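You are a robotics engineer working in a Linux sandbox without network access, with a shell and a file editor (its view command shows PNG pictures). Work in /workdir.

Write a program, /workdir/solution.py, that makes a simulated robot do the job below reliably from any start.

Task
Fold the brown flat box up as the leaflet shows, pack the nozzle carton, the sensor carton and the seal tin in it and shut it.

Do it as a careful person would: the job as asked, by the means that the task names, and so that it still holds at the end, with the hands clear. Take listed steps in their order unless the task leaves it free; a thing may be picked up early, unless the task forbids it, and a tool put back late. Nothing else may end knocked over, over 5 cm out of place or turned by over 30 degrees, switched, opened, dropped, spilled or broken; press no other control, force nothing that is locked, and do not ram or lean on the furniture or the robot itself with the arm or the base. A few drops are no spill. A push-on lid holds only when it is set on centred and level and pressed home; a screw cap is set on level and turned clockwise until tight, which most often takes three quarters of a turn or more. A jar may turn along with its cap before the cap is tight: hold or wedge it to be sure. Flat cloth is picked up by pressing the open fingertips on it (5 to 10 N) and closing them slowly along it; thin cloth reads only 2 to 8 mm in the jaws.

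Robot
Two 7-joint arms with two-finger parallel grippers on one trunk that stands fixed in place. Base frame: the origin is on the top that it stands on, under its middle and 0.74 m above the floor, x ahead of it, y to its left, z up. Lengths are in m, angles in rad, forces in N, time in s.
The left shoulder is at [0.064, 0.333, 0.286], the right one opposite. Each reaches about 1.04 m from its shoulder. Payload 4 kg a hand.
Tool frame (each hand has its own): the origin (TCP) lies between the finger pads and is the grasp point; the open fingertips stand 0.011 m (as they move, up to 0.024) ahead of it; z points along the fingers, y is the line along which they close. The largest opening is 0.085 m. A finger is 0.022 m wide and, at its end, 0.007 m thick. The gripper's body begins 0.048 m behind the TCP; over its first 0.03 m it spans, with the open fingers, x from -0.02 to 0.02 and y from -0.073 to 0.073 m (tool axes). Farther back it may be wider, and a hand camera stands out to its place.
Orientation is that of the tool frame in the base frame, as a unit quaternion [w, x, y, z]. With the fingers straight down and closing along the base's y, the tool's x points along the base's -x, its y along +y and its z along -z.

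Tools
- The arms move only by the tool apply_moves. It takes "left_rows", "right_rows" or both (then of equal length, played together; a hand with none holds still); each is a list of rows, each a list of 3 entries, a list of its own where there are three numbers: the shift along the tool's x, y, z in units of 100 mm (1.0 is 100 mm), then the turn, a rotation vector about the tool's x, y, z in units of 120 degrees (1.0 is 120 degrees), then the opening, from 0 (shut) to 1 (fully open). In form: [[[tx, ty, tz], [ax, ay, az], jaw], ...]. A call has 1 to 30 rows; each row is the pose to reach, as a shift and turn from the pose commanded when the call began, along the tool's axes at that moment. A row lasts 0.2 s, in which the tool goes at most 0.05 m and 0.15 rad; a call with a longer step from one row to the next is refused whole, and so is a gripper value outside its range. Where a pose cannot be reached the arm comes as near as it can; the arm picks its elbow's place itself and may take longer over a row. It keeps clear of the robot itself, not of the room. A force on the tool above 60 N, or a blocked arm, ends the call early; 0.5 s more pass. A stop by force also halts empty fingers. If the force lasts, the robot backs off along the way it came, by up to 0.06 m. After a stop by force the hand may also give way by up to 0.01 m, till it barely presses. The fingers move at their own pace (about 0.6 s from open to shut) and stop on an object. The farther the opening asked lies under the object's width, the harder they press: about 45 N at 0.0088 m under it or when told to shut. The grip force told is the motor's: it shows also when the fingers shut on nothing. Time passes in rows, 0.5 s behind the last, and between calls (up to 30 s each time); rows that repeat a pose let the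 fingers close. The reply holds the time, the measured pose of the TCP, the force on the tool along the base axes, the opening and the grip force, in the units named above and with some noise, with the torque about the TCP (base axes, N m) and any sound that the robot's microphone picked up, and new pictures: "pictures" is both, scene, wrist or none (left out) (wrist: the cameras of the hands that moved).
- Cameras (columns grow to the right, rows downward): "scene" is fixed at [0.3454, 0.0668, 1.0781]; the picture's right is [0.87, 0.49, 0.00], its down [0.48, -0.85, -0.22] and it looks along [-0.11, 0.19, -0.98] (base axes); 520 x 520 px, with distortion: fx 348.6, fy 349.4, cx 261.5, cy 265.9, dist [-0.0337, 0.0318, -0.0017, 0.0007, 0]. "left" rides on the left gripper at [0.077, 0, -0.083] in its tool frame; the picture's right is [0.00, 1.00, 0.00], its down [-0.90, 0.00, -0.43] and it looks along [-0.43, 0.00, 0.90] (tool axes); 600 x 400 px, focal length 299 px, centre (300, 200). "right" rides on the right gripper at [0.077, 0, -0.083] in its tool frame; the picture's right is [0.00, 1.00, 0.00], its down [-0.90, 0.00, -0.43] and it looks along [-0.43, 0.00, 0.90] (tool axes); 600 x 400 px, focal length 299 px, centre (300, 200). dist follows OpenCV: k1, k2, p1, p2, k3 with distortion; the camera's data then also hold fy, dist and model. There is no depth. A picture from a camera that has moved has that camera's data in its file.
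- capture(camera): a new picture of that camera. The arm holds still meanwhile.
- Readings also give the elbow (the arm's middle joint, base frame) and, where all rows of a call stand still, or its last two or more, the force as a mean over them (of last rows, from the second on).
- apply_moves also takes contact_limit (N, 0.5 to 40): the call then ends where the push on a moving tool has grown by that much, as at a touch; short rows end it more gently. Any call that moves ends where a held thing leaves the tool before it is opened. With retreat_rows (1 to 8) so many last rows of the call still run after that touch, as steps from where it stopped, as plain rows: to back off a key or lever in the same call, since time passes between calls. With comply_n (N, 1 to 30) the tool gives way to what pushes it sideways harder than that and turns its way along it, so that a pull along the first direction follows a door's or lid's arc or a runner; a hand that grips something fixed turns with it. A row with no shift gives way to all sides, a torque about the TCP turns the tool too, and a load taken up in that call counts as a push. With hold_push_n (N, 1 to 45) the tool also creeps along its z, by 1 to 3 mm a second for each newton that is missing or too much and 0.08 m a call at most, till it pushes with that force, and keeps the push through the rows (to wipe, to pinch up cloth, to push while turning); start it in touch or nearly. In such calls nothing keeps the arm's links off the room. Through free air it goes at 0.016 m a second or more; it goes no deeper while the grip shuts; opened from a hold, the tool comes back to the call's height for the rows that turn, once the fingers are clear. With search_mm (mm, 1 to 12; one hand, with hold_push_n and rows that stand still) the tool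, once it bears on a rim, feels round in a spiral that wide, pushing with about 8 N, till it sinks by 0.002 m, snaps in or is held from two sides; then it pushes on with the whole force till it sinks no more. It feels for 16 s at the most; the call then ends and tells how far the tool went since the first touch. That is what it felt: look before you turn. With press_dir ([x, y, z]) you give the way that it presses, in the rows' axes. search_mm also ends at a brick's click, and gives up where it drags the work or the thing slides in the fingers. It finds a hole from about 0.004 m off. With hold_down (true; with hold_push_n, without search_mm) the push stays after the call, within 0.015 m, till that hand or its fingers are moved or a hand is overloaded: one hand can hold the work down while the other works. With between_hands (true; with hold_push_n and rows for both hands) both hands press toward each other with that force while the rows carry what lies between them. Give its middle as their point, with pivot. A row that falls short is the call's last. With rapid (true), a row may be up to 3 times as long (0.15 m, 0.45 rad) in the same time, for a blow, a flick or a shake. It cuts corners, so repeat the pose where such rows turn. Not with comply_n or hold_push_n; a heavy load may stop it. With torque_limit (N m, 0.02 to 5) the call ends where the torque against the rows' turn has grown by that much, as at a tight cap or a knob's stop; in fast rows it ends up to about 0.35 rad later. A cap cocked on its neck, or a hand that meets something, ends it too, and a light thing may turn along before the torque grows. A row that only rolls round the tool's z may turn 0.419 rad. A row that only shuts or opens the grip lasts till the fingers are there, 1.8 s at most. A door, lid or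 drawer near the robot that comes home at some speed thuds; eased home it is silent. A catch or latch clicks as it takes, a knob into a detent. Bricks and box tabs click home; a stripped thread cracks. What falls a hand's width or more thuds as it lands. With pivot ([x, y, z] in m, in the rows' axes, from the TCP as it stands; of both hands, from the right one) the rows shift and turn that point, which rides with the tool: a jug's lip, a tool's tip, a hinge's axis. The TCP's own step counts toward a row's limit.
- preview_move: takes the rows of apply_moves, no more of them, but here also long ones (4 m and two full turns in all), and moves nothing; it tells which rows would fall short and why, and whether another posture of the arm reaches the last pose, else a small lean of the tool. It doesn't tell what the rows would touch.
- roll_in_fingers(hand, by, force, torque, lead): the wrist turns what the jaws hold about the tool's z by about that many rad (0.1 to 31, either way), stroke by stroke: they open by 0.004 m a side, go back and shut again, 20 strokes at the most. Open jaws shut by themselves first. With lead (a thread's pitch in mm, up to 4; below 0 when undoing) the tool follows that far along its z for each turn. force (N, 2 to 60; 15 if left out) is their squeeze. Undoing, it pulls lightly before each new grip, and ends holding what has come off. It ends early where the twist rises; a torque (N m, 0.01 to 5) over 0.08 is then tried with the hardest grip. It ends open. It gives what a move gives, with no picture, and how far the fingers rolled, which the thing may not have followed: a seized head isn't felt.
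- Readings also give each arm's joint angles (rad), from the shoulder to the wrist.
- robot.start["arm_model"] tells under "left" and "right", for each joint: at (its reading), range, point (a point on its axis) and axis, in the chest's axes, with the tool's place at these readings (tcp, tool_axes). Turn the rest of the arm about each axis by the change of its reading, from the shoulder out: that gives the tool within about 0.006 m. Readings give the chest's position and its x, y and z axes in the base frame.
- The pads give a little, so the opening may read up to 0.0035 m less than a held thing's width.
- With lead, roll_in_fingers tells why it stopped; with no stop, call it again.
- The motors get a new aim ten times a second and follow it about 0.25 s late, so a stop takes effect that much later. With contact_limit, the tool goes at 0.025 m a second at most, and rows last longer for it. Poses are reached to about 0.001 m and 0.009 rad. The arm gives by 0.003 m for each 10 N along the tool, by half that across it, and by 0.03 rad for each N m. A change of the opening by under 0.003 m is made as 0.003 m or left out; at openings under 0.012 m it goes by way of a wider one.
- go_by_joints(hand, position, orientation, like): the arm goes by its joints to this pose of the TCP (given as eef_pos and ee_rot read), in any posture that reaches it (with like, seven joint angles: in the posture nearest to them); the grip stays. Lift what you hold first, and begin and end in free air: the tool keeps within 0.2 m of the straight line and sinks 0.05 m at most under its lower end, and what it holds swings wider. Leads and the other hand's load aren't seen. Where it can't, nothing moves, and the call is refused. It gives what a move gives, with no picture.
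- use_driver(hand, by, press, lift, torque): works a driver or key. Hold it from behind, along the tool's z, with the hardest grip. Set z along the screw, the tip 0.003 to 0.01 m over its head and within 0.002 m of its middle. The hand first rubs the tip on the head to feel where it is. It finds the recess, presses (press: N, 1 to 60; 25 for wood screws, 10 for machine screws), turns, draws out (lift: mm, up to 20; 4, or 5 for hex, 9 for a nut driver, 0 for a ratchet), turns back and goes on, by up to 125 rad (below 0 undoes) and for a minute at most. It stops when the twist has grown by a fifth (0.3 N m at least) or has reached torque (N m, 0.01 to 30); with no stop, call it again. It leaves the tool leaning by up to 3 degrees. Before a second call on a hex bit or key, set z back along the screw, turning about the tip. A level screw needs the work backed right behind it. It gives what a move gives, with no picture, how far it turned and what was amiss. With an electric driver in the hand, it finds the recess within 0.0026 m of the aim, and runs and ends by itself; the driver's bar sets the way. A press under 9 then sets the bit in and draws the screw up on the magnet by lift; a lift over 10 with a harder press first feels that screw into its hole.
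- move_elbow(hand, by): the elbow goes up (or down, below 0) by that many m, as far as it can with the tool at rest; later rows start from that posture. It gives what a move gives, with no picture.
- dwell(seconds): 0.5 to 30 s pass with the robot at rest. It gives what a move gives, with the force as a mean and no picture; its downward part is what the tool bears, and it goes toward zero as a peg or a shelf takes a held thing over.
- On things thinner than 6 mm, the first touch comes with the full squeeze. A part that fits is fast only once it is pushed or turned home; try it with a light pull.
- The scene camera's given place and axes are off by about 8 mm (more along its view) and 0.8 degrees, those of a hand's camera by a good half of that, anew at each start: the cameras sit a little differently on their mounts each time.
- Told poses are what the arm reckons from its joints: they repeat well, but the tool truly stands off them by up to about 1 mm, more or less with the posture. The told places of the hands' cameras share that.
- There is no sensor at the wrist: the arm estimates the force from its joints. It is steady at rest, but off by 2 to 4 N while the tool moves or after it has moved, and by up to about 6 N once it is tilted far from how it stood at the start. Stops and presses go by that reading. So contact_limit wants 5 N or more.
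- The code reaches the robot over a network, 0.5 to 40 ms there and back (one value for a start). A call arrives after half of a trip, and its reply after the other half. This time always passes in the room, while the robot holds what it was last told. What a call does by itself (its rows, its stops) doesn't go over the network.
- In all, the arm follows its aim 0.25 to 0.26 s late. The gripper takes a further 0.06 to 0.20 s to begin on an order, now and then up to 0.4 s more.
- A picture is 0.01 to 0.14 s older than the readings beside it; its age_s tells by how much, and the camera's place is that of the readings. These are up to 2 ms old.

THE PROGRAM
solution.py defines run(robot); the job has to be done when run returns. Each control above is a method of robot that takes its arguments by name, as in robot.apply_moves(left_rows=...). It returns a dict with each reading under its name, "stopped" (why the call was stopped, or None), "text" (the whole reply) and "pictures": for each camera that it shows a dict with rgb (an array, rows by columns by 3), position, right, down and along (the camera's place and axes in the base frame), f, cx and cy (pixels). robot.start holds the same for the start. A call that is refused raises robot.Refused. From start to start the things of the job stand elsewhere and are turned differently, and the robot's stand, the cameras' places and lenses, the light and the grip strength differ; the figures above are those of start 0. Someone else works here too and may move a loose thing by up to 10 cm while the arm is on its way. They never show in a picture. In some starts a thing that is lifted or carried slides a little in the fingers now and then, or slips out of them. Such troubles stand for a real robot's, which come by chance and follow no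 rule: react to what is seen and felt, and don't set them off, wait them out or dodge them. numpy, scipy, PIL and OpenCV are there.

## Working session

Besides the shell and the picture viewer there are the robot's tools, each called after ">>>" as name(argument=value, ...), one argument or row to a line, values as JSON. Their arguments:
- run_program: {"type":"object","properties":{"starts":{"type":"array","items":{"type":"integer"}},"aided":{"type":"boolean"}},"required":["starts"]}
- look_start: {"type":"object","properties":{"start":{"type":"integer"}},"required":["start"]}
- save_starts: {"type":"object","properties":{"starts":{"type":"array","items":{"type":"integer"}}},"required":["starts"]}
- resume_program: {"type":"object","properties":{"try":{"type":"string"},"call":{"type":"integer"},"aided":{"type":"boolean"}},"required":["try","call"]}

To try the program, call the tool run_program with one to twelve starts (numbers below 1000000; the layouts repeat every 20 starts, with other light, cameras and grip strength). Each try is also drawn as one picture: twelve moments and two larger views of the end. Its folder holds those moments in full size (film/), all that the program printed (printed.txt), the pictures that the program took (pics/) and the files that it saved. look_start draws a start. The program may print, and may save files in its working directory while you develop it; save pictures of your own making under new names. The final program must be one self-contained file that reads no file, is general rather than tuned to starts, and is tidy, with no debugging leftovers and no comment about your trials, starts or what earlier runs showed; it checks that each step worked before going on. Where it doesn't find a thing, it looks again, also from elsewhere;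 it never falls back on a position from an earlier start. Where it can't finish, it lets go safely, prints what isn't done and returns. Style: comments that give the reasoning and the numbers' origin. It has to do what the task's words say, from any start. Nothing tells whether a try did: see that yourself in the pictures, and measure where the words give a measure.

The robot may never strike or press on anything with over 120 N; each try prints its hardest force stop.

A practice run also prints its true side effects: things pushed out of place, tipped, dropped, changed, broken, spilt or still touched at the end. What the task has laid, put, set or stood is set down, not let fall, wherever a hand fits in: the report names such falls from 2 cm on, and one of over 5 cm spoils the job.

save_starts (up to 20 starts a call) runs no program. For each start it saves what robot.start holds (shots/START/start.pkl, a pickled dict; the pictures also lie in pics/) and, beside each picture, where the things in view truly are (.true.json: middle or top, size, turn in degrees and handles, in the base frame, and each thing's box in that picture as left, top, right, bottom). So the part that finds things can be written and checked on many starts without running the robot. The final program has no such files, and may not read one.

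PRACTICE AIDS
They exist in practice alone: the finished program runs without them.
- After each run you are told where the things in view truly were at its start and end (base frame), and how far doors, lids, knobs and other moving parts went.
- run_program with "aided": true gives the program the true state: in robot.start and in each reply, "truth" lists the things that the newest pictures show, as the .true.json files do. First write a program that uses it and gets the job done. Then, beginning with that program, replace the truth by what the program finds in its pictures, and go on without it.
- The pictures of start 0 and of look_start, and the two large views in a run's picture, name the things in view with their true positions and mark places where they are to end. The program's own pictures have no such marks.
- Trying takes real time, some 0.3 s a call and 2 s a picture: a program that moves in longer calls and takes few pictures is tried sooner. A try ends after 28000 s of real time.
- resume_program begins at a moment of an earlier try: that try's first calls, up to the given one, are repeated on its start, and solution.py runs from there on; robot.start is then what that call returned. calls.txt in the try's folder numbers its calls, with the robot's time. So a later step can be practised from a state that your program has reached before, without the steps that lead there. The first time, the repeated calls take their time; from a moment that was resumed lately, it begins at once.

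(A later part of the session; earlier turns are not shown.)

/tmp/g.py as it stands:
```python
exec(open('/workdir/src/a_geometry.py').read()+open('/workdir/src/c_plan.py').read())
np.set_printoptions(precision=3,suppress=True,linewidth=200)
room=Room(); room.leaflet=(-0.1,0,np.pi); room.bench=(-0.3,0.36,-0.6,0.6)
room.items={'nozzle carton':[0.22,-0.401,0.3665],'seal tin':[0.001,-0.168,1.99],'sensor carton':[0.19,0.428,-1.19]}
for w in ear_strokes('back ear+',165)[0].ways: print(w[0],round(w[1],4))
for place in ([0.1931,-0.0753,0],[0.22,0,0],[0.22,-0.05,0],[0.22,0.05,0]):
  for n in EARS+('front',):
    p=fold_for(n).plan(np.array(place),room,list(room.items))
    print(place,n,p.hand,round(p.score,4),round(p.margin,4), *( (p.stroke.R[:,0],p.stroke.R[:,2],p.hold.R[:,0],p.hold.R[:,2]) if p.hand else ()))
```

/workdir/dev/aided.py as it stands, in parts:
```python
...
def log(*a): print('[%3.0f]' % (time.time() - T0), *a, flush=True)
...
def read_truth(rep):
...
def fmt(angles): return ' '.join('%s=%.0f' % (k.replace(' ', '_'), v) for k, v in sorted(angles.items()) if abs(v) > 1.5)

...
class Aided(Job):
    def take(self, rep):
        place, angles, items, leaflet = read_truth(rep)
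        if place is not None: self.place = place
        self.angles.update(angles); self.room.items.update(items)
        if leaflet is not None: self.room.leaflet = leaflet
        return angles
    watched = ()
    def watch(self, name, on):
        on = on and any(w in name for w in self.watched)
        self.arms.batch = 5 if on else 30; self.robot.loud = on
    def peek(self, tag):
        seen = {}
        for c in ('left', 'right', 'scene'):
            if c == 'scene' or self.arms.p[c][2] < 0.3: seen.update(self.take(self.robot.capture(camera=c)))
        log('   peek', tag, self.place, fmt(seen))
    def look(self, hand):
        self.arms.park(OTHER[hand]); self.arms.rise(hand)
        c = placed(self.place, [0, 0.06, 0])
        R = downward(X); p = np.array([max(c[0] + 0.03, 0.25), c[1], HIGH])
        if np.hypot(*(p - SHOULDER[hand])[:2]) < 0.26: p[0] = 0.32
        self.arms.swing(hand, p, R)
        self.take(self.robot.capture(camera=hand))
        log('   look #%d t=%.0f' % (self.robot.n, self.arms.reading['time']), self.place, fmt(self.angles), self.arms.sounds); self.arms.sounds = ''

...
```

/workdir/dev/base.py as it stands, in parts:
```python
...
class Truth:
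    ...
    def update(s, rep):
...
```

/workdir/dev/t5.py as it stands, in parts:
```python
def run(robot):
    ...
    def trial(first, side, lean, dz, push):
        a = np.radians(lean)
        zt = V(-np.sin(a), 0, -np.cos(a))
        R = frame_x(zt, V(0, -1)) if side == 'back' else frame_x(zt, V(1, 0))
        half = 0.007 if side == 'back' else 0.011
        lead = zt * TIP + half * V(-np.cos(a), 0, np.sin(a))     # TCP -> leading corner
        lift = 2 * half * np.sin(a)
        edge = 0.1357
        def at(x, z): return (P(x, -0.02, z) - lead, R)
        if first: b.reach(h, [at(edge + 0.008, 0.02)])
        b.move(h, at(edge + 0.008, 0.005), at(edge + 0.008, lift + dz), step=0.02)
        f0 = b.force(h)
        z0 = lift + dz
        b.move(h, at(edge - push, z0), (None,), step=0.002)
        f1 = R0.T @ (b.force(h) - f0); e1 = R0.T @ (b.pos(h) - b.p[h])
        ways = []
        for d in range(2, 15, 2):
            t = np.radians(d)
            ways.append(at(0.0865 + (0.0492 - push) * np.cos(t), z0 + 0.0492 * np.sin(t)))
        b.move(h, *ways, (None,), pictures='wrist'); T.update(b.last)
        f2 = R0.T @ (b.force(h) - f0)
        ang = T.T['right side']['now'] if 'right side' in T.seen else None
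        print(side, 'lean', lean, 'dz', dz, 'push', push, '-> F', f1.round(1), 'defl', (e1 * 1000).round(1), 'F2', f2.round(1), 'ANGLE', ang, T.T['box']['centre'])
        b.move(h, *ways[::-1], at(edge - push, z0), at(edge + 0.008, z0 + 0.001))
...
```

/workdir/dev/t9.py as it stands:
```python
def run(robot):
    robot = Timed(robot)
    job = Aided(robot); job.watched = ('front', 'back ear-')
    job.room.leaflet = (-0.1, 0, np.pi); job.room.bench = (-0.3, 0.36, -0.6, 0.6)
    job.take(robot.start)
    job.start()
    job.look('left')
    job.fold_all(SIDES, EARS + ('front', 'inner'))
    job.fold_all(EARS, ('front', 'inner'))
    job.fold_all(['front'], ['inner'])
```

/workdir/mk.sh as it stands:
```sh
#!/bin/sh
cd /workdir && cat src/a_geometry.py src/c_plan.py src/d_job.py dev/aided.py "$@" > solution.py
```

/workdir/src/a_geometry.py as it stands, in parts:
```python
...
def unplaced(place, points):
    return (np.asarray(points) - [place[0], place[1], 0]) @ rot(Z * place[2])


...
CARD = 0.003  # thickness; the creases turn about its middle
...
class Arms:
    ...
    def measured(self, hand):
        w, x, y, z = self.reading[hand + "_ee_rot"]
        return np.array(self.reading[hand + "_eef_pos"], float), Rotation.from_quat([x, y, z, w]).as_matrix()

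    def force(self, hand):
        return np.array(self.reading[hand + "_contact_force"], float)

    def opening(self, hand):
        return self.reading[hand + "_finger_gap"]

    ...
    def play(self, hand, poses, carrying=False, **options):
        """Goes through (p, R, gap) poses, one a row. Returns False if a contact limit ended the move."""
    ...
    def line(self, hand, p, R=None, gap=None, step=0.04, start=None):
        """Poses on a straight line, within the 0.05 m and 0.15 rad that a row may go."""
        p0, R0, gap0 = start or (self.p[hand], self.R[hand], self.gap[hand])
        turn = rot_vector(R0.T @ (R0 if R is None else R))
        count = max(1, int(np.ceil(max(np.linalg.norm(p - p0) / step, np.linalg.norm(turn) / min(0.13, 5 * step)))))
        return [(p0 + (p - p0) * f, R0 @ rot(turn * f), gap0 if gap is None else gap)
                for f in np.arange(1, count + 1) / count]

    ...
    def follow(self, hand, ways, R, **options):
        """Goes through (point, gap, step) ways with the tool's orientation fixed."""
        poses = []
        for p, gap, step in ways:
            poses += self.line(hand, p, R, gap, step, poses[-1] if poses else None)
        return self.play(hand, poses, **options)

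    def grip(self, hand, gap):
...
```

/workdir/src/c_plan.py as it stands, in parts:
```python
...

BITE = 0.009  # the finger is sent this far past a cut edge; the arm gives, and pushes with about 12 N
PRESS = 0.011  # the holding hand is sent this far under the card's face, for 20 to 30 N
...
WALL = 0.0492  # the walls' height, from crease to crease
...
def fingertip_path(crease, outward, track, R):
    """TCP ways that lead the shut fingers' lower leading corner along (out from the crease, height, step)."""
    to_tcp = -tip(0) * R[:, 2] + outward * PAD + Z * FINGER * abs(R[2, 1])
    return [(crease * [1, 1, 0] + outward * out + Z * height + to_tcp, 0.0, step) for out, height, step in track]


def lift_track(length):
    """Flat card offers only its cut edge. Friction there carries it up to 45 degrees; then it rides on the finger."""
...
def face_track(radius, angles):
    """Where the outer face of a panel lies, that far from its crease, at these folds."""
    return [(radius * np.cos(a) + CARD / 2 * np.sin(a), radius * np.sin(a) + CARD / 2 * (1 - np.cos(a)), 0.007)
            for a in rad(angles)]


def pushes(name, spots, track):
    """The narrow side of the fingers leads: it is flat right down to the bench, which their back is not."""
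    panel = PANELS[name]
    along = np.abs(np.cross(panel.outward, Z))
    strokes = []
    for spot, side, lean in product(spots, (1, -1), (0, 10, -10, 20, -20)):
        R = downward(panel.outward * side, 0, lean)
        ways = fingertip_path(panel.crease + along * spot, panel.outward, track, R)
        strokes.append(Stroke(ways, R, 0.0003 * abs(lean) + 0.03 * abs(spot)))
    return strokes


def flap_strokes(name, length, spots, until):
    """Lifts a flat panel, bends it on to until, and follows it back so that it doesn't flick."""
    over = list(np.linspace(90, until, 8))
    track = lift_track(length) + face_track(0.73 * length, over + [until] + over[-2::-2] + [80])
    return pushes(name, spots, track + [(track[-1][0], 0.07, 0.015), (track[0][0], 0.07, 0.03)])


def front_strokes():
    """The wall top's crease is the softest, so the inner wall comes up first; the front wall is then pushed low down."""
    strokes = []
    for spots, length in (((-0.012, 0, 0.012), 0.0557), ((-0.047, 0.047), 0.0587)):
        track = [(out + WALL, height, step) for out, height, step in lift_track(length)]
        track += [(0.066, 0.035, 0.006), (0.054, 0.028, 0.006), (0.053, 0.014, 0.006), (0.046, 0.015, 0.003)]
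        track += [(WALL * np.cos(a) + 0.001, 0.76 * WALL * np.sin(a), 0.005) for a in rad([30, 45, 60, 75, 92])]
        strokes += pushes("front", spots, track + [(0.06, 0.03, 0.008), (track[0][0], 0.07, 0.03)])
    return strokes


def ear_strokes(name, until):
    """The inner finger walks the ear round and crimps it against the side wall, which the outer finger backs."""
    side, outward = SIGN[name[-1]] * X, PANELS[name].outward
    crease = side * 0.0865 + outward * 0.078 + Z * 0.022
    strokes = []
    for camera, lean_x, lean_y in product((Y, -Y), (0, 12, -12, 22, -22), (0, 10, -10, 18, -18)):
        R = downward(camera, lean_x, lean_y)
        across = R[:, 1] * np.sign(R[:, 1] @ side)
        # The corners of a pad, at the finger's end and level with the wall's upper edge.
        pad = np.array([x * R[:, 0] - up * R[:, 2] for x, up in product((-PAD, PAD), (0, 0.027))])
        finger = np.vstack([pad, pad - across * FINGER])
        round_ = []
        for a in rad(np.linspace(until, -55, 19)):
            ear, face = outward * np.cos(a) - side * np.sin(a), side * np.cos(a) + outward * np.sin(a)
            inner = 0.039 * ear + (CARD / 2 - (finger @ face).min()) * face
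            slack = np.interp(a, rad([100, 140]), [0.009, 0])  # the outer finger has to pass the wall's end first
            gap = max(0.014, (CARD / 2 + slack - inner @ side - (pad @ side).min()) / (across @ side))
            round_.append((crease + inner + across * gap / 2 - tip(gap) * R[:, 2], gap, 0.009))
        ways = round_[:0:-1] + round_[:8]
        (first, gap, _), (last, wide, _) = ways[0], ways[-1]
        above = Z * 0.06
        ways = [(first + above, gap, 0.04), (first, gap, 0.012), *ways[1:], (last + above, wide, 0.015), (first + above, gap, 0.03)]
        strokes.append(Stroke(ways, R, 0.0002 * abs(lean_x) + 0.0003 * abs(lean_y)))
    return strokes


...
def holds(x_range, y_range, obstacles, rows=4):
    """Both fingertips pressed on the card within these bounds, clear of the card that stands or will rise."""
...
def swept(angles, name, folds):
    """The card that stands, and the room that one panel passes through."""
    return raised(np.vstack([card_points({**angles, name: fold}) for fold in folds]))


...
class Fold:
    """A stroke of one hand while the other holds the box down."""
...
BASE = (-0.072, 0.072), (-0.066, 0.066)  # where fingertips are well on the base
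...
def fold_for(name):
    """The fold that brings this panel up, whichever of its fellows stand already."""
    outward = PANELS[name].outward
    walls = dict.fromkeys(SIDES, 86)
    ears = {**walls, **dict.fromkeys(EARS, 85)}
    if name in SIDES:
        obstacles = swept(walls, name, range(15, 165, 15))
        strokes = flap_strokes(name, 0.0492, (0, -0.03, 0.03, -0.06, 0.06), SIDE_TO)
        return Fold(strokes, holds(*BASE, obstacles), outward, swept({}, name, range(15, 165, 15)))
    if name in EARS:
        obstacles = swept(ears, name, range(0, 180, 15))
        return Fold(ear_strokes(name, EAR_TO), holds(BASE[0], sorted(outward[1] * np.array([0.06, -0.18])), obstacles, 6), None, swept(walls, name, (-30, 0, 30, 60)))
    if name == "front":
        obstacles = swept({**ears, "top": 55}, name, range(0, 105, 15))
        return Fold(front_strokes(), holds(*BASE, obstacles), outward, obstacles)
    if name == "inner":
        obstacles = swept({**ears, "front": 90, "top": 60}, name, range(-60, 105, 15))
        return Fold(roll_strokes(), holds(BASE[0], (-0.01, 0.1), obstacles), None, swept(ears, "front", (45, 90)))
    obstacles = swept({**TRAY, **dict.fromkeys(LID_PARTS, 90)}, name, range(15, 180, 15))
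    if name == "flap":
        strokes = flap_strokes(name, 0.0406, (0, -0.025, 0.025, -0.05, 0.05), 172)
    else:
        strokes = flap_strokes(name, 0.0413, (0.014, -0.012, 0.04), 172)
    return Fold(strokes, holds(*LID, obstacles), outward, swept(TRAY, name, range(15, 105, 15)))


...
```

>>> run_program(
  starts=[2,22],
  aided=true,
)

```text
start 2: the program ran to its end; ended at 371 s after 149 calls; force stops 0; side effects: none; picture: runs/024_start2/film.png
truly, at the start (base frame, m): brown flat box middle [0.218, -0.082, 0.002], turned -4.0 degrees; nozzle carton middle [0.22, -0.401, 0.01], turned 21.0 degrees; brown flat box inside top [0.218, -0.08, 0.003], turned -4.0 degrees; seal tin middle [0.001, -0.168, 0.01], turned 114.0 degrees; brown flat box right front ear middle [0.321, -0.198, 0.002], turned to -0.0 degrees (shut 90.0, open 0.0); brown flat box right back ear middle [0.337, 0.015, 0.002], turned to 0.0 degrees (shut 90.0, open 0.0); brown flat box right lid wing middle [0.335, 0.12, 0.002], turned to 0.0 degrees (shut 90.0, open 0.0); brown flat box right side middle [0.329, -0.091, 0.002], turned to 0.0 degrees (shut 90.0, open 0.0); brown flat box inner wall middle [0.206, -0.243, 0.002], turned to 0.0 degrees (shut 90.0, open 0.0); brown flat box wall top middle [0.208, -0.216, 0.002], turned to -0.0 degrees (shut 90.0, open 0.0); brown flat box front wall middle [0.21, -0.188, 0.002], turned to -0.0 degrees (shut 90.0, open 0.0); brown flat box back wall middle [0.227, 0.024, 0.002], turned to -0.0 degrees (shut 90.0, open 0.0); brown flat box lid middle [0.234, 0.125, 0.002], turned to 0.0 degrees (shut 90.0, open 0.0)
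truly, at the end (base frame, m): brown flat box middle [0.253, -0.074, 0.002], turned 1.0 degrees; nozzle carton middle [0.22, -0.401, 0.01], turned 21.0 degrees; brown flat box inside top [0.253, -0.073, 0.003], turned 1.0 degrees; sensor carton middle [0.19, 0.428, 0.01], turned -68.0 degrees; seal tin middle [0.001, -0.168, 0.01], turned 114.0 degrees; brown flat box right back ear middle [0.32, 0.009, 0.033], turned to 81.1 degrees (shut 90.0, open 0.0); brown flat box left back ear middle [0.186, 0.007, 0.032], turned to 81.2 degrees (shut 90.0, open 0.0); brown flat box right side middle [0.347, -0.073, 0.025], turned to 73.7 degrees (shut 90.0, open 0.0); brown flat box right front ear middle [0.32, -0.156, 0.033], turned to 82.0 degrees (shut 90.0, open 0.0); brown flat box back wall middle [0.252, 0.032, 0.002], turned to 0.2 degrees (shut 90.0, open 0.0); brown flat box left side middle [0.161, -0.076, 0.025], turned to 75.4 degrees (shut 90.0, open 0.0); brown flat box left front ear middle [0.19, -0.158, 0.033], turned to 81.0 degrees (shut 90.0, open 0.0); brown flat box lid middle [0.251, 0.133, 0.002], turned to -0.2 degrees (shut 90.0, open 0.0); brown flat box inner wall middle [0.255, -0.217, 0.03], turned to 30.2 degrees (shut 90.0, open 0.0); brown flat box front wall middle [0.255, -0.181, 0.002], turned to 0.0 degrees (shut 90.0, open 0.0); brown flat box right lid wing middle [0.352, 0.137, 0.002], turned to 0.3 degrees (shut 90.0, open 0.0)
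truly, parts that move: brown flat box right front ear turns from 90 (shut) to 0 (open) degrees: -0 at the start, -6.2 to 152.2 on the way, 82 at the end; brown flat box right back ear turns from 90 (shut) to 0 (open) degrees: 0 at the start, -6.2 to 109.2 on the way, 81.1 at the end; brown flat box right lid wing turns from 90 (shut) to 0 (open) degrees: 0 at the start, 0 to 0.4 on the way, 0.3 at the end; brown flat box right side turns from 90 (shut) to 0 (open) degrees: 0 at the start, 0 to 121.5 on the way, 73.7 at the end; brown flat box inner wall turns from 90 (shut) to 0 (open) degrees: 0 at the start, 0 to 59.7 on the way, 30.2 at the end; brown flat box wall top turns from 90 (shut) to 0 (open) degrees: -0 at the start, -0.3 to 88.6 on the way, 43.8 at the end; brown flat box front wall turns from 90 (shut) to 0 (open) degrees: -0 at the start, -0.4 to 7.7 on the way, 0 at the end; brown flat box back wall turns from 90 (shut) to 0 (open) degrees: -0 at the start, -0.2 to 0.3 on the way, 0.2 at the end
77, -0.1563, 0.1043] [1.5, -1.5, 0.2] 0.0136
[541]    !! #119 stopped in row 3 (left hand): the held thing left the tool; the commanded pose is now the measured one
[546]    look #122 t=329 [ 0.2534 -0.076   0.0109] back_ear+=81 back_ear-=81 front_ear+=82 front_ear-=81 side+=74 side-=76 
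[546] fold front right score 0.0138 margin 0.0200 lean [-0.17  0.   -0.98] [ 0.  0. -1.] hold [0.016 0.042 0.011] at [ 0.051 -0.208  0.023]
[552]    hold force [ 0.1  1.7 22.7] -0.3 give 0.0100
[563]       #127 apply_moves right 5 sim 1.5 real 3.2 [0.305, -0.2843, 0.1319] [-1.2, -1.3, 0.8] 0.0
[566]       #128 apply_moves right 5 sim 1.6 real 2.6 [0.3049, -0.2844, 0.0329] [0.6, -0.7, 0.5] 0.0
[568]       #129 apply_moves right 5 sim 1.5 real 2.7 [0.3048, -0.2747, 0.0243] [0.1, -2.6, 3.0] 0.0
[570]       #130 apply_moves right 2 sim 0.9 real 2.2 [0.3047, -0.2733, 0.0244] [1.3, -17.5, 3.0] 0.0
[570]    give 0.0065 [  1.3 -17.5   3. ]
[575]       #131 apply_moves right 5 sim 1.5 real 4.0 [0.3048, -0.2716, 0.0295] [1.6, -16.5, -2.3] 0.0
[578]       #132 apply_moves right 5 sim 1.5 real 3.2 [0.3045, -0.2701, 0.0368] [3.3, -15.0, -1.2] 0.0
[581]       #133 apply_moves right 5 sim 1.6 real 3.3 [0.3046, -0.2676, 0.0457] [2.3, -14.3, 1.2] 0.0
[584]       #134 apply_moves right 5 sim 1.5 real 3.2 [0.3046, -0.2617, 0.0563] [0.9, -12.6, 2.3] 0.0
[587]       #135 apply_moves right 5 sim 1.5 real 3.2 [0.3046, -0.2534, 0.066] [0.5, -11.5, 3.9] 0.0
[591]       #136 apply_moves right 5 sim 1.5 real 3.5 [0.3045, -0.2258, 0.056] [-0.3, -4.8, 1.4] 0.0
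[595]       #137 apply_moves right 5 sim 1.5 real 4.1 [0.3045, -0.2215, 0.0422] [1.7, -11.2, 10.7] 0.0
[600]       #138 apply_moves right 5 sim 1.6 real 4.6 [0.3045, -0.2082, 0.049] [0.8, -8.8, 1.6] 0.0
[603]       #139 apply_moves right 5 sim 1.5 real 3.0 [0.303, -0.1902, 0.059] [0.2, -4.5, 0.4] 0.0
[606]       #140 apply_moves right 5 sim 1.5 real 3.3 [0.3029, -0.1665, 0.063] [0.2, -3.5, -0.2] 0.0
[609]       #141 apply_moves right 5 sim 1.5 real 3.3 [0.3042, -0.2047, 0.0587] [-0.1, -0.1, 0.3] 0.0
[613]       #142 apply_moves right 5 sim 1.5 real 3.4 [0.3049, -0.2645, 0.082] [0.0, 0.0, -1.5] 0.0
[614]       #143 apply_moves right 1 sim 0.8 real 1.5 [0.3047, -0.2834, 0.0951] [0.3, 0.9, -1.7] 0.0
[623]    !! #146 stopped in row 3 (left hand): the held thing left the tool; the commanded pose is now the measured one
[629]    look #149 t=371 [ 0.2533 -0.0742  0.0113] back_ear+=81 back_ear-=81 front_ear+=82 front_ear-=81 inner=30 side+=74 side-=75

start 22: the program ran to its end; ended at 388 s after 148 calls; force stops 0; side effects: none; picture: runs/024_start22/film.png
truly, at the start (base frame, m): brown flat box middle [0.218, -0.082, 0.002], turned -4.0 degrees; nozzle carton middle [0.22, -0.401, 0.01], turned 21.0 degrees; brown flat box inside top [0.218, -0.08, 0.003], turned -4.0 degrees; sensor carton middle [0.19, 0.428, 0.01], turned -68.0 degrees; seal tin middle [0.001, -0.168, 0.01], turned 114.0 degrees; brown flat box right back ear middle [0.337, 0.015, 0.002], turned to 0.0 degrees (shut 90.0, open 0.0); brown flat box right lid wing middle [0.335, 0.12, 0.002], turned to 0.0 degrees (shut 90.0, open 0.0); brown flat box right side middle [0.329, -0.091, 0.002], turned to 0.0 degrees (shut 90.0, open 0.0); brown flat box back wall middle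 [0.227, 0.024, 0.002], turned to -0.0 degrees (shut 90.0, open 0.0); brown flat box lid middle [0.234, 0.125, 0.002], turned to 0.0 degrees (shut 90.0, open 0.0); brown flat box right front ear middle [0.321, -0.198, 0.002], turned to -0.0 degrees (shut 90.0, open 0.0); brown flat box lid flap middle [0.242, 0.221, 0.002], turned to 0.0 degrees (shut 90.0, open 0.0); brown flat box front wall middle [0.21, -0.188, 0.002], turned to -0.0 degrees (shut 90.0, open 0.0); brown flat box inner wall middle [0.206, -0.243, 0.002], turned to 0.0 degrees (shut 90.0, open 0.0); brown flat box wall top middle [0.208, -0.216, 0.002], turned to -0.0 degrees (shut 90.0, open 0.0); brown flat box left back ear middle [0.116, 0.032, 0.002], turned to 0.0 degrees (shut 90.0, open 0.0)
truly, at the end (base frame, m): brown flat box middle [0.256, -0.076, 0.002], turned 0.0 degrees; nozzle carton middle [0.22, -0.401, 0.01], turned 21.0 degrees; brown flat box inside top [0.256, -0.074, 0.003], turned 0.0 degrees; sensor carton middle [0.19, 0.428, 0.01], turned -68.0 degrees; seal tin middle [0.001, -0.168, 0.01], turned 114.0 degrees; brown flat box right back ear middle [0.324, 0.007, 0.033], turned to 81.7 degrees (shut 90.0, open 0.0); brown flat box left back ear middle [0.189, 0.005, 0.032], turned to 83.5 degrees (shut 90.0, open 0.0); brown flat box right side middle [0.35, -0.075, 0.025], turned to 73.1 degrees (shut 90.0, open 0.0); brown flat box right front ear middle [0.323, -0.158, 0.033], turned to 81.3 degrees (shut 90.0, open 0.0); brown flat box back wall middle [0.256, 0.031, 0.002], turned to 0.2 degrees (shut 90.0, open 0.0); brown flat box left side middle [0.163, -0.076, 0.025], turned to 74.7 degrees (shut 90.0, open 0.0); brown flat box left front ear middle [0.192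, -0.159, 0.033], turned to 80.9 degrees (shut 90.0, open 0.0); brown flat box lid middle [0.255, 0.132, 0.002], turned to -0.3 degrees (shut 90.0, open 0.0); brown flat box inner wall middle [0.257, -0.22, 0.025], turned to 69.2 degrees (shut 90.0, open 0.0); brown flat box front wall middle [0.257, -0.182, 0.002], turned to 0.1 degrees (shut 90.0, open 0.0); brown flat box right lid wing middle [0.356, 0.135, 0.002], turned to 0.4 degrees (shut 90.0, open 0.0)
truly, parts that move: brown flat box right back ear turns from 90 (shut) to 0 (open) degrees: 0 at the start, -5.6 to 109.3 on the way, 81.7 at the end; brown flat box right lid wing turns from 90 (shut) to 0 (open) degrees: 0 at the start, 0 to 0.4 on the way, 0.4 at the end; brown flat box right side turns from 90 (shut) to 0 (open) degrees: 0 at the start, 0 to 119.8 on the way, 73.1 at the end; brown flat box back wall turns from 90 (shut) to 0 (open) degrees: -0 at the start, -0.1 to 0.3 on the way, 0.2 at the end; brown flat box lid turns from 90 (shut) to 0 (open) degrees: 0 at the start, -0.3 to 0.1 on the way, -0.3 at the end; brown flat box right front ear turns from 90 (shut) to 0 (open) degrees: -0 at the start, -5.6 to 151.6 on the way, 81.3 at the end; brown flat box lid flap turns from 90 (shut) to 0 (open) degrees: 0 at the start, 0 to 0 on the way, 0 at the end; brown flat box front wall turns from 90 (shut) to 0 (open) degrees: -0 at the start, -0.2 to 6.5 on the way, 0.1 at the end
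6 [0.1218, -0.1569, 0.1044] [2.0, 0.4, -1.5] 0.014
[545]    !! #118 stopped in row 3 (left hand): the held thing left the tool; the commanded pose is now the measured one
[550]    look #121 t=344 [ 0.2564 -0.077   0.0022] back_ear+=82 back_ear-=84 front_ear+=81 front_ear-=81 side+=74 side-=75 
[550] fold front right score 0.0138 margin 0.0200 lean [-0.17  0.   -0.98] [ 0.  0. -1.] hold [0.016 0.042 0.011] at [ 0.051 -0.208  0.023]
[556]    hold force [-1.4  3.4 22.8] 0.3 give 0.0098
[568]       #126 apply_moves right 5 sim 1.5 real 3.5 [0.3071, -0.285, 0.1318] [1.5, -0.4, 0.1] 0.0
[571]       #127 apply_moves right 5 sim 1.5 real 3.1 [0.3074, -0.2848, 0.0324] [0.4, 0.4, -0.6] 0.0
[575]       #128 apply_moves right 5 sim 1.5 real 3.9 [0.3075, -0.2753, 0.024] [0.4, -3.0, 3.1] 0.0
[577]       #129 apply_moves right 2 sim 1.0 real 2.4 [0.3075, -0.2748, 0.0241] [1.7, -16.4, 3.6] 0.0
[577]    give 0.0065 [  1.7 -16.4   3.6]
[581]       #130 apply_moves right 5 sim 1.5 real 4.0 [0.3076, -0.2724, 0.0292] [2.6, -13.7, -0.5] 0.0
[585]       #131 apply_moves right 5 sim 1.5 real 3.4 [0.3077, -0.2715, 0.0359] [3.2, -14.5, 0.5] 0.0
[588]       #132 apply_moves right 5 sim 1.5 real 3.2 [0.3078, -0.2682, 0.0452] [3.1, -14.5, 2.5] 0.0
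[591]       #133 apply_moves right 5 sim 1.5 real 3.3 [0.308, -0.2623, 0.056] [2.4, -12.2, 3.6] 0.0
[594]       #134 apply_moves right 5 sim 1.6 real 3.2 [0.3079, -0.2533, 0.0655] [2.1, -9.0, 4.3] 0.0
[598]       #135 apply_moves right 5 sim 1.5 real 3.6 [0.3078, -0.226, 0.0552] [1.3, -3.4, 1.1] 0.0
[602]       #136 apply_moves right 5 sim 1.5 real 3.7 [0.3074, -0.2217, 0.0401] [1.8, -9.3, 3.5] 0.0
[605]       #137 apply_moves right 5 sim 1.5 real 3.2 [0.3073, -0.2081, 0.0487] [1.1, -5.3, -0.1] 0.0
[608]       #138 apply_moves right 5 sim 1.5 real 3.0 [0.3076, -0.1899, 0.0588] [0.3, -2.6, 0.3] 0.0
[611]       #139 apply_moves right 5 sim 1.5 real 3.2 [0.3083, -0.1672, 0.0622] [0.9, -1.6, 2.2] 0.0
[614]       #140 apply_moves right 5 sim 1.6 real 3.2 [0.3078, -0.2054, 0.0577] [1.3, 0.9, 1.3] 0.0
[618]       #141 apply_moves right 5 sim 1.5 real 4.3 [0.3072, -0.2647, 0.0822] [0.6, 0.6, -2.0] 0.0
[621]       #142 apply_moves right 1 sim 1.3 real 2.5 [0.3072, -0.2834, 0.0946] [0.8, 0.6, -1.1] 0.0
[631]    !! #145 stopped in row 4 (left hand): the held thing left the tool; the commanded pose is now the measured one
[637]    look #148 t=388 [ 0.2564 -0.0756  0.006 ] back_ear+=82 back_ear-=84 front_ear+=81 front_ear-=81 inner=69 side+=73 side-=75
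```

```bash
cd /workdir && grep -v '#[0-9]* apply' runs/024_start2/printed.txt | cut -c1-200; grep -A12 'fold front ear+' runs/024_start2/printed.txt | cut -c1-200;  grep -A16 'fold back ear-' runs/024_start2/printed.txt | cut -c1-200
```

```text
[ 17]    look #8 t=15 [ 0.2183 -0.082  -0.0785]  
[ 19] fold side- left score 0.0002 margin 0.0093 lean [ 0.  0. -1.] [-0.29  0.29 -0.91] hold [ 0.022 -0.02   0.014] at [-0.155 -0.06   0.023]
[ 35]    hold force [-0.9 -1.2 32.5] -0.8 give 0.0097
[ 57]    give 0.0084 [-13.8   0.2   1.3]
[ 90]    !! #20 stopped in row 3 (right hand): the held thing left the tool; the commanded pose is now the measured one
[ 96]    look #23 t=68 [ 0.2194 -0.0819 -0.0735] back_ear-=-10 front_ear-=-10 side-=75 
[141] slide [ 0.219 -0.082 -0.074] -> [ 0.255 -0.075  0.   ] left 0.02
[193]    look #32 t=118 [ 0.2556 -0.074   0.003 ] back_ear-=-10 front_ear-=-10 side-=75 
[193] fold side+ left score 0.0171 margin 0.0200 lean [ 0.  0. -1.] [ 0.21 -0.   -0.98] hold [-0.028  0.011  0.013] at [0.155 0.    0.023]
[208]    hold force [-0.6 -0.3 37. ] -1.1 give 0.0094
[223]    give 0.0079 [10.9 -2.3 -1.7]
[262]    !! #43 stopped in row 3 (right hand): the held thing left the tool; the commanded pose is now the measured one
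[271]    look #46 t=168 [ 0.2548 -0.0739  0.0021] back_ear+=-6 back_ear-=-10 front_ear+=-6 front_ear-=-10 side+=74 side-=75 
[272] fold front ear+ right score 0.0200 margin 0.0200 lean [ 0.  0. -1.] [ 0.  0. -1.] hold [-0.072  0.146  0.011] at [ 0.13  -0.097  0.046]
[282]    hold force [-1.3  1.8 24.7] -0.4 give 0.0098
[333]    !! #64 stopped in row 4 (left hand): the held thing left the tool; the commanded pose is now the measured one
[338]    look #67 t=207 [ 0.2537 -0.0746 -0.0066] back_ear+=-6 back_ear-=-10 front_ear+=82 front_ear-=-10 side+=74 side-=75 
[338] fold back ear- left score 0.0200 margin 0.0200 lean [ 0.  0. -1.] [ 0.  0. -1.] hold [ 0.024 -0.077  0.011] at [-0.13   0.097  0.046]
[349]    hold force [-3.9 -0.5 29.9] -0.5 give 0.0096
[402]    !! #85 stopped in row 4 (right hand): the held thing left the tool; the commanded pose is now the measured one
[408]    look #88 t=250 [ 0.2537 -0.0746 -0.0066] back_ear+=-6 back_ear-=81 front_ear+=82 front_ear-=-10 side+=74 side-=75 
[408] fold back ear+ left score 0.0176 margin 0.0200 lean [ 0.  0. -1.] [-0.15  0.15 -0.98] hold [ 0.051 -0.159  0.013] at [0.13  0.097 0.046]
[417]    hold force [-1.8 -0.9 30.5] -1.2 give 0.0095
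[459]    !! #96 stopped in row 3 (right hand): the held thing left the tool; the commanded pose is now the measured one
[467]    look #99 t=286 [ 0.2516 -0.0755  0.0042] back_ear+=81 back_ear-=81 front_ear+=82 front_ear-=-10 side+=74 side-=75 
[467] fold front ear- right score 0.0140 margin 0.0184 lean [ 0.   -0.37 -0.93] [ 0.  0. -1.] hold [0.072 0.146 0.011] at [-0.13  -0.088  0.045]
[476]    hold force [-3.   2.2 19. ] -0.3 give 0.0099
[541]    !! #119 stopped in row 3 (left hand): the held thing left the tool; the commanded pose is now the measured one
[546]    look #122 t=329 [ 0.2534 -0.076   0.0109] back_ear+=81 back_ear-=81 front_ear+=82 front_ear-=81 side+=74 side-=76 
[546] fold front right score 0.0138 margin 0.0200 lean [-0.17  0.   -0.98] [ 0.  0. -1.] hold [0.016 0.042 0.011] at [ 0.051 -0.208  0.023]
[552]    hold force [ 0.1  1.7 22.7] -0.3 give 0.0100
[570]    give 0.0065 [  1.3 -17.5   3. ]
[623]    !! #146 stopped in row 3 (left hand): the held thing left the tool; the commanded pose is now the measured one
[629]    look #149 t=371 [ 0.2533 -0.0742  0.0113] back_ear+=81 back_ear-=81 front_ear+=82 front_ear-=81 inner=30 side+=74 side-=75 
[272] fold front ear+ right score 0.0200 margin 0.0200 lean [ 0.  0. -1.] [ 0.  0. -1.] hold [-0.072  0.146  0.011] at [ 0.13  -0.097  0.046]
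[282]    hold force [-1.3  1.8 24.7] -0.4 give 0.0098
[293]       #51 apply_moves right 5 sim 1.5 real 2.6 [0.3887, -0.1618, 0.1422] [-0.6, 0.0, 0.4] 0.014
[295]       #52 apply_moves right 5 sim 1.5 real 2.4 [0.3885, -0.1625, 0.0582] [-0.1, 1.4, 0.7] 0.014
[297]       #53 apply_moves right 5 sim 1.5 real 2.3 [0.3803, -0.1789, 0.0465] [0.7, 1.4, -0.7] 0.014
[300]       #54 apply_moves right 5 sim 1.5 real 3.1 [0.3546, -0.1913, 0.0467] [2.4, 0.6, -0.1] 0.014
[304]       #55 apply_moves right 5 sim 1.5 real 3.7 [0.3319, -0.1803, 0.0442] [1.0, -1.7, 1.1] 0.0405
[308]       #56 apply_moves right 5 sim 2.1 real 3.6 [0.3255, -0.1492, 0.0435] [1.1, -2.3, 0.2] 0.0465
[311]       #57 apply_moves right 5 sim 1.5 real 3.5 [0.3303, -0.1197, 0.0458] [-0.3, -1.7, -1.2] 0.026
[315]       #58 apply_moves right 5 sim 1.5 real 3.9 [0.3254, -0.1404, 0.0445] [0.4, 2.1, -1.5] 0.0467
[319]       #59 apply_moves right 5 sim 2.0 real 3.7 [0.3279, -0.1669, 0.0439] [0.2, 1.6, -1.0] 0.0467
[321]       #60 apply_moves right 5 sim 1.5 real 2.7 [0.3289, -0.1719, 0.1047] [0.0, -0.5, -2.3] 0.0467
[325]       #61 apply_moves right 3 sim 1.1 real 3.2 [0.3892, -0.1619, 0.1065] [-2.4, 0.0, -0.2] 0.014
[338] fold back ear- left score 0.0200 margin 0.0200 lean [ 0.  0. -1.] [ 0.  0. -1.] hold [ 0.024 -0.077  0.011] at [-0.13   0.097  0.046]
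[349]    hold force [-3.9 -0.5 29.9] -0.5 give 0.0096
[359]       #72 apply_moves left 5 sim 1.5 real 2.7 [0.1206, 0.0155, 0.1416] [0.4, -0.7, -2.3] 0.014
[363]       #73 apply_moves left 5 sim 1.6 real 3.4 [0.1206, 0.0155, 0.0579] [0.8, -1.7, 1.0] 0.014
[365]       #74 apply_moves left 5 sim 1.5 real 2.6 [0.1297, 0.031, 0.0458] [-0.5, 0.2, -0.8] 0.014
[368]       #75 apply_moves left 5 sim 1.5 real 3.2 [0.1551, 0.0444, 0.0462] [-1.4, -1.7, -1.2] 0.014
[371]       #76 apply_moves left 5 sim 1.5 real 3.0 [0.1775, 0.033, 0.0442] [0.0, 0.4, -0.5] 0.0412
[375]       #77 apply_moves left 5 sim 2.0 real 3.6 [0.1844, 0.0019, 0.0431] [1.6, -1.6, -1.8] 0.0471
[380]       #78 apply_moves left 5 sim 2.1 real 4.5 [0.1778, -0.0282, 0.0459] [-1.4, -0.3, -0.2] 0.0255
[383]       #79 apply_moves left 5 sim 1.5 real 3.5 [0.1841, -0.0076, 0.0442] [-2.0, -1.2, 0.2] 0.0471
[387]       #80 apply_moves left 5 sim 2.0 real 3.7 [0.1817, 0.0197, 0.0432] [-0.1, -1.7, -2.0] 0.0465
[390]       #81 apply_moves left 5 sim 1.5 real 3.4 [0.1804, 0.0247, 0.104] [-0.1, -1.2, -0.4] 0.0465
[392]       #82 apply_moves left 3 sim 1.1 real 2.0 [0.1203, 0.0146, 0.1068] [1.8, 0.0, -0.7] 0.0145
[402]    !! #85 stopped in row 4 (right hand): the held thing left the tool; the commanded pose is now the measured one
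[408]    look #88 t=250 [ 0.2537 -0.0746 -0.0066] back_ear+=-6 back_ear-=81 front_ear+=82 front_ear-=-10 side+=74 side-=75 
[408] fold back ear+ left score 0.0176 margin 0.0200 lean [ 0.  0. -1.] [-0.15  0.15 -0.98] hold [ 0.051 -0.159  0.013] at [0.13  0.097 0.046]
[417]    hold force [-1.8 -0.9 30.5] -1.2 give 0.0095
```

View /workdir/runs/024_start2/film.png

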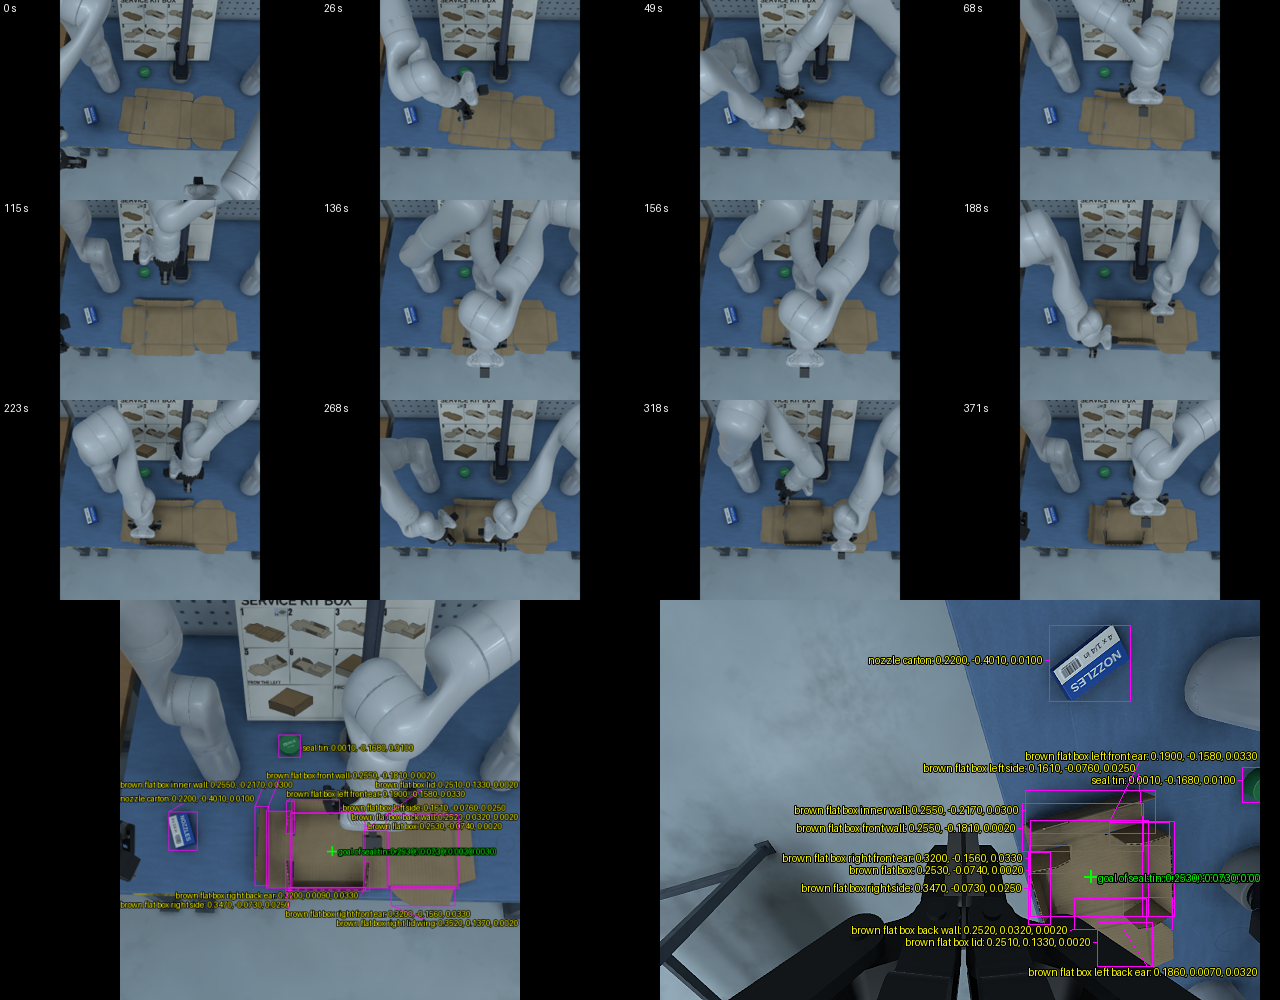

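```bash
cd /workdir && python3 - <<'E'
s=open('src/c_plan.py').read()
a=s.index("        track += [(0.066, 0.035"); b=s.index("    return strokes\n\n\ndef ear_strokes")
s=s[:a]+'''        track += [(0.066, 0.04, 0.006), (0.06, 0.034, 0.006)] + lift_track(WALL + CARD / 2)[1:]
        track += [(0.0255, 0.036, 0.005), (0.012, 0.037, 0.005), (-0.003, 0.037, 0.005), PAUSE]
        track += [(-0.004, 0.048, 0.003), (-0.008, 0.0535, 0.002), (-0.016, 0.052, 0.003), (-0.026, 0.051, 0.003), PAUSE]
        track += [(-0.04, 0.05, 0.003), (-0.04, 0.035, 0.003), PAUSE, (-0.038, 0.015, 0.003), PAUSE, (-0.022, 0.015, 0.003), PAUSE]
        track += [(-0.04, 0.02, 0.008), (-0.04, 0.11, 0.02)]
        strokes += pushes("front", spots, track + [(track[0][0], 0.11, 0.03)])
'''+s[b:]
s=s.replace('''    return [(crease * [1, 1, 0] + outward * out + Z * height + to_tcp, 0.0, step) for out, height, step in track]
''','''    ways = []
    for out, height, step in track:
        ways.append((crease * [1, 1, 0] + outward * out + Z * height + to_tcp if step else ways[-1][0], 0.0, step))
    return ways
''')
s=s.replace("BITE = 0.009 ","PAUSE = (0, 0, 0)  # the hand rests until the arm, which lags, has caught up\nBITE = 0.009 ")
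s=s.replace("face_track(0.73 * length, over + [until] + over[-2::-2] + [80])","face_track(0.73 * length, over) + [PAUSE] + face_track(0.73 * length, over[-2::-2] + [80])")
s=s.replace("*ways[1:], (last + above","*ways[1:19], (*ways[18][:2], 0), *ways[19:], (last + above")
s=s.replace("""obstacles = swept({**ears, "top": 55}, name, range(0, 105, 15))
        return Fold(front_strokes(), holds(*BASE, obstacles), outward, obstacles)""","""obstacles = np.vstack([swept({**ears, "top": top}, name, range(0, 105, 15)) for top in (50, 90)])
        return Fold(front_strokes(), holds(BASE[0], (0, 0.27), obstacles, 6), outward, obstacles)""")
open('src/c_plan.py','w').write(s)
s=open('src/a_geometry.py').read()
s=s.replace('''        """Goes through (point, gap, step) ways with the tool's orientation fixed."""
        poses = []
        for p, gap, step in ways:
            poses += self.line(hand, p, R, gap, step, poses[-1] if poses else None)
        return self.play(hand, poses, **options)
''','''        """Goes through (point, gap, step) ways with the tool's orientation fixed. A step of 0 is a pause."""
        poses = []
        for p, gap, step in ways:
            poses += self.line(hand, p, R, gap, step or 0.04, poses[-1] if poses else None)
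            if not step:
                if not self.play(hand, poses, **options):
                    return False
                poses = []
                self.on_pause(hand)
        return self.play(hand, poses, **options)
''')
open('src/a_geometry.py','w').write(s)
s=open('dev/aided.py').read()
s=s.replace("    watched = ()\n","""    watched = ()
    def __init__(self, robot):
        super().__init__(robot); self.arms.on_pause = self.on_pause; self.name = ''
    def on_pause(self, hand):
        a = self.arms
        log('   pause #%d' % self.robot.n, unplaced(self.place, a.measured(hand)[0]), 'give', a.measured(hand)[0] - a.p[hand], a.force(hand), a.opening(hand), a.sounds)
        if any(w == self.name for w in self.peeked): self.peek('', hand)
    peeked = ()
""").replace("        on = on and any(","        self.name = name\n        on = on and any(")
s=s.replace("""    def peek(self, tag):
        seen = {}
        for c in ('left', 'right', 'scene'):
            if c == 'scene' or self.arms.p[c][2] < 0.3: seen.update(self.take(self.robot.capture(camera=c)))
        log('   peek', tag, self.place, fmt(seen))""","""    def peek(self, tag, hand=None):
        seen = {}
        for c in ('left', 'right', 'scene'):
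            if c == 'scene' or self.arms.p[c][2] < 0.3: seen.update(read_truth(self.robot.capture(camera=c))[1])
        log('   peek #%d' % self.robot.n, tag, fmt(seen))""")
open('dev/aided.py','w').write(s)
E
sed -i "s/job.watched = .*/job.peeked = ('front', 'side+')/" dev/t9.py; python3 /tmp/g.py | grep 'front [rlN]'; ./mk.sh dev/t9.py
```

```text
[0.1931, -0.0753, 0] front right 0.0122 0.02 [ 0. -1.  0.] [-0.342  0.    -0.94 ] [0.707 0.707 0.   ] [ 0.  0. -1.]
[0.22, 0, 0] front right 0.0145 0.02 [0. 1. 0.] [-0.174  0.    -0.985] [1. 0. 0.] [ 0.  0. -1.]
[0.22, -0.05, 0] front right 0.0136 0.02 [ 0. -1.  0.] [-0.342  0.    -0.94 ] [0.707 0.707 0.   ] [ 0.  0. -1.]
[0.22, 0.05, 0] front right 0.0137 0.02 [0. 1. 0.] [-0.174  0.    -0.985] [ 0.978  0.    -0.208] [-0.208  0.    -0.978]
```

>>> run_program(
  starts=[2],
  aided=true,
)

```text
start 2: the program ran to its end; ended at 371 s after 137 calls; force stops 0; side effects: none; picture: runs/025_start2/film.png
truly, at the start (base frame, m): brown flat box middle [0.218, -0.082, 0.002], turned -4.0 degrees; nozzle carton middle [0.22, -0.401, 0.01], turned 21.0 degrees; brown flat box inside top [0.218, -0.08, 0.003], turned -4.0 degrees; seal tin middle [0.001, -0.168, 0.01], turned 114.0 degrees; brown flat box right front ear middle [0.321, -0.198, 0.002], turned to -0.0 degrees (shut 90.0, open 0.0); brown flat box right back ear middle [0.337, 0.015, 0.002], turned to 0.0 degrees (shut 90.0, open 0.0); brown flat box right lid wing middle [0.335, 0.12, 0.002], turned to 0.0 degrees (shut 90.0, open 0.0); brown flat box right side middle [0.329, -0.091, 0.002], turned to 0.0 degrees (shut 90.0, open 0.0); brown flat box inner wall middle [0.206, -0.243, 0.002], turned to 0.0 degrees (shut 90.0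, open 0.0); brown flat box wall top middle [0.208, -0.216, 0.002], turned to -0.0 degrees (shut 90.0, open 0.0); brown flat box front wall middle [0.21, -0.188, 0.002], turned to -0.0 degrees (shut 90.0, open 0.0); brown flat box back wall middle [0.227, 0.024, 0.002], turned to -0.0 degrees (shut 90.0, open 0.0); brown flat box lid middle [0.234, 0.125, 0.002], turned to 0.0 degrees (shut 90.0, open 0.0)
truly, at the end (base frame, m): brown flat box middle [0.249, -0.072, 0.002], turned 1.0 degrees; nozzle carton middle [0.22, -0.401, 0.01], turned 21.0 degrees; brown flat box inside top [0.249, -0.07, 0.003], turned 1.0 degrees; sensor carton middle [0.19, 0.428, 0.01], turned -68.0 degrees; seal tin middle [0.001, -0.168, 0.01], turned 114.0 degrees; brown flat box right back ear middle [0.317, 0.009, 0.034], turned to 85.7 degrees (shut 90.0, open 0.0); brown flat box left back ear middle [0.184, 0.008, 0.031], turned to 85.4 degrees (shut 90.0, open 0.0); brown flat box right side middle [0.344, -0.071, 0.025], turned to 70.3 degrees (shut 90.0, open 0.0); brown flat box right front ear middle [0.318, -0.152, 0.034], turned to 84.8 degrees (shut 90.0, open 0.0); brown flat box left side middle [0.158, -0.073, 0.026], turned to 77.9 degrees (shut 90.0, open 0.0); brown flat box back wall middle [0.248, 0.034, 0.002], turned to -0.1 degrees (shut 90.0, open 0.0); brown flat box left front ear middle [0.187, -0.153, 0.032], turned to 84.8 degrees (shut 90.0, open 0.0); brown flat box lid middle [0.247, 0.135, 0.002], turned to 0.0 degrees (shut 90.0, open 0.0); brown flat box inner wall middle [0.251, -0.217, 0.025], turned to 66.1 degrees (shut 90.0, open 0.0); brown flat box front wall middle [0.25, -0.178, 0.002], turned to 0.0 degrees (shut 90.0, open 0.0); brown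 flat box right lid wing middle [0.348, 0.14, 0.002], turned to 0.5 degrees (shut 90.0, open 0.0)
truly, parts that move: brown flat box right front ear turns from 90 (shut) to 0 (open) degrees: -0 at the start, -25.7 to 164.3 on the way, 84.8 at the end; brown flat box right back ear turns from 90 (shut) to 0 (open) degrees: 0 at the start, -25.7 to 167.7 on the way, 85.7 at the end; brown flat box right lid wing turns from 90 (shut) to 0 (open) degrees: 0 at the start, 0 to 0.5 on the way, 0.5 at the end; brown flat box right side turns from 90 (shut) to 0 (open) degrees: 0 at the start, 0 to 146.4 on the way, 70.3 at the end; brown flat box inner wall turns from 90 (shut) to 0 (open) degrees: 0 at the start, 0 to 125.2 on the way, 66.1 at the end; brown flat box wall top turns from 90 (shut) to 0 (open) degrees: -0 at the start, -0.4 to 14.3 on the way, 4.6 at the end; brown flat box front wall turns from 90 (shut) to 0 (open) degrees: -0 at the start, -0.1 to 7.2 on the way, 0 at the end; brown flat box back wall turns from 90 (shut) to 0 (open) degrees: -0 at the start, -0.1 to 0.2 on the way, -0.1 at the end
 [-0.15  0.15 -0.98] hold [ 0.051 -0.159  0.013] at [0.13  0.097 0.046]
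[429]    hold force [-2.3 -0.2 31. ] -0.8 give 0.0095
[448]    pause #83 [0.0777 0.0411 0.0464] give [-0.0024 -0.0004  0.0001] [ 0.1 -1.3 -0.7] 0.0136 
[461]    !! #87 stopped in row 3 (right hand): the held thing left the tool; the commanded pose is now the measured one
[467]    look #90 t=283 [ 0.2503 -0.0769  0.0158] back_ear+=86 back_ear-=85 front_ear+=85 front_ear-=-16 side+=77 side-=78 
[467] fold front ear- right score 0.0126 margin 0.0170 lean [ 0.   -0.37 -0.93] [ 0.  0. -1.] hold [0.072 0.146 0.011] at [-0.13  -0.088  0.045]
[477]    hold force [-1.7  2.  22.8] -1.2 give 0.0098
[505]    pause #97 [-0.0785 -0.0328  0.044 ] give [ 0.0004  0.0003 -0.0005] [ 0.9 -2.8  0.2] 0.0179 
[525]    !! #101 stopped in row 3 (left hand): the held thing left the tool; the commanded pose is now the measured one
[531]    look #104 t=321 [ 0.2519 -0.0772  0.0235] back_ear+=86 back_ear-=85 front_ear+=85 front_ear-=85 side+=77 side-=78 
[531] fold front right score 0.0154 margin 0.0200 lean [-0.17  0.   -0.98] [ 0.  0. -1.] hold [0.048 0.157 0.011] at [ 0.051 -0.208  0.023]
[537]    hold force [-1.2  2.3 24.1] -1.4 give 0.0100
[553]    give 0.0062 [  1.9 -16.9   3.8]
[592]    pause #111 [ 0.0489 -0.0895  0.0622] give [-0.0023 -0.0013  0.0003] [ 0.6 -1.8  1. ] 0.0 
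[595]    peek #114  back_ear+=86 back_ear-=85 front_ear+=85 front_ear-=85 inner=125 side+=77 top=12
[603]    pause #115 [ 0.049  -0.0658  0.0759] give [-0.0021 -0.0006  0.    ] [-0.6 -0.9 -0.1] 0.0 
[606]    peek #118  back_ear+=86 back_ear-=85 front_ear+=113 front_ear-=85 inner=66 side+=75 top=5
[612]    pause #119 [ 0.0488 -0.0522  0.0597] give [-0.0023 -0.0011 -0.0002] [ 0.5 -0.9  1.5] 0.0 
[615]    peek #122  back_ear+=86 back_ear-=85 front_ear+=129 front_ear-=85 inner=66 side+=74 top=5
[619]    pause #123 [ 0.0488 -0.0524  0.042 ] give [-0.0024  0.0007  0.0021] [-1.5  1.4  7.1] 0.0 
[622]    peek #126  back_ear+=86 back_ear-=85 front_ear+=134 front_ear-=85 inner=66 side+=75 side-=78 top=5
[626]    pause #127 [ 0.049  -0.0699  0.0397] give [-0.0021 -0.0007 -0.0002] [ 0.4  0.8 -1. ] 0.0 
[629]    peek #130  back_ear+=86 back_ear-=85 front_ear+=116 front_ear-=85 inner=66 side+=72 top=5
[645]    !! #134 stopped in row 3 (left hand): the held thing left the tool; the commanded pose is now the measured one
[651]    look #137 t=371 [ 0.2492 -0.0718  0.0108] back_ear+=86 back_ear-=85 front_ear+=85 front_ear-=85 inner=66 side+=70 side-=78
```

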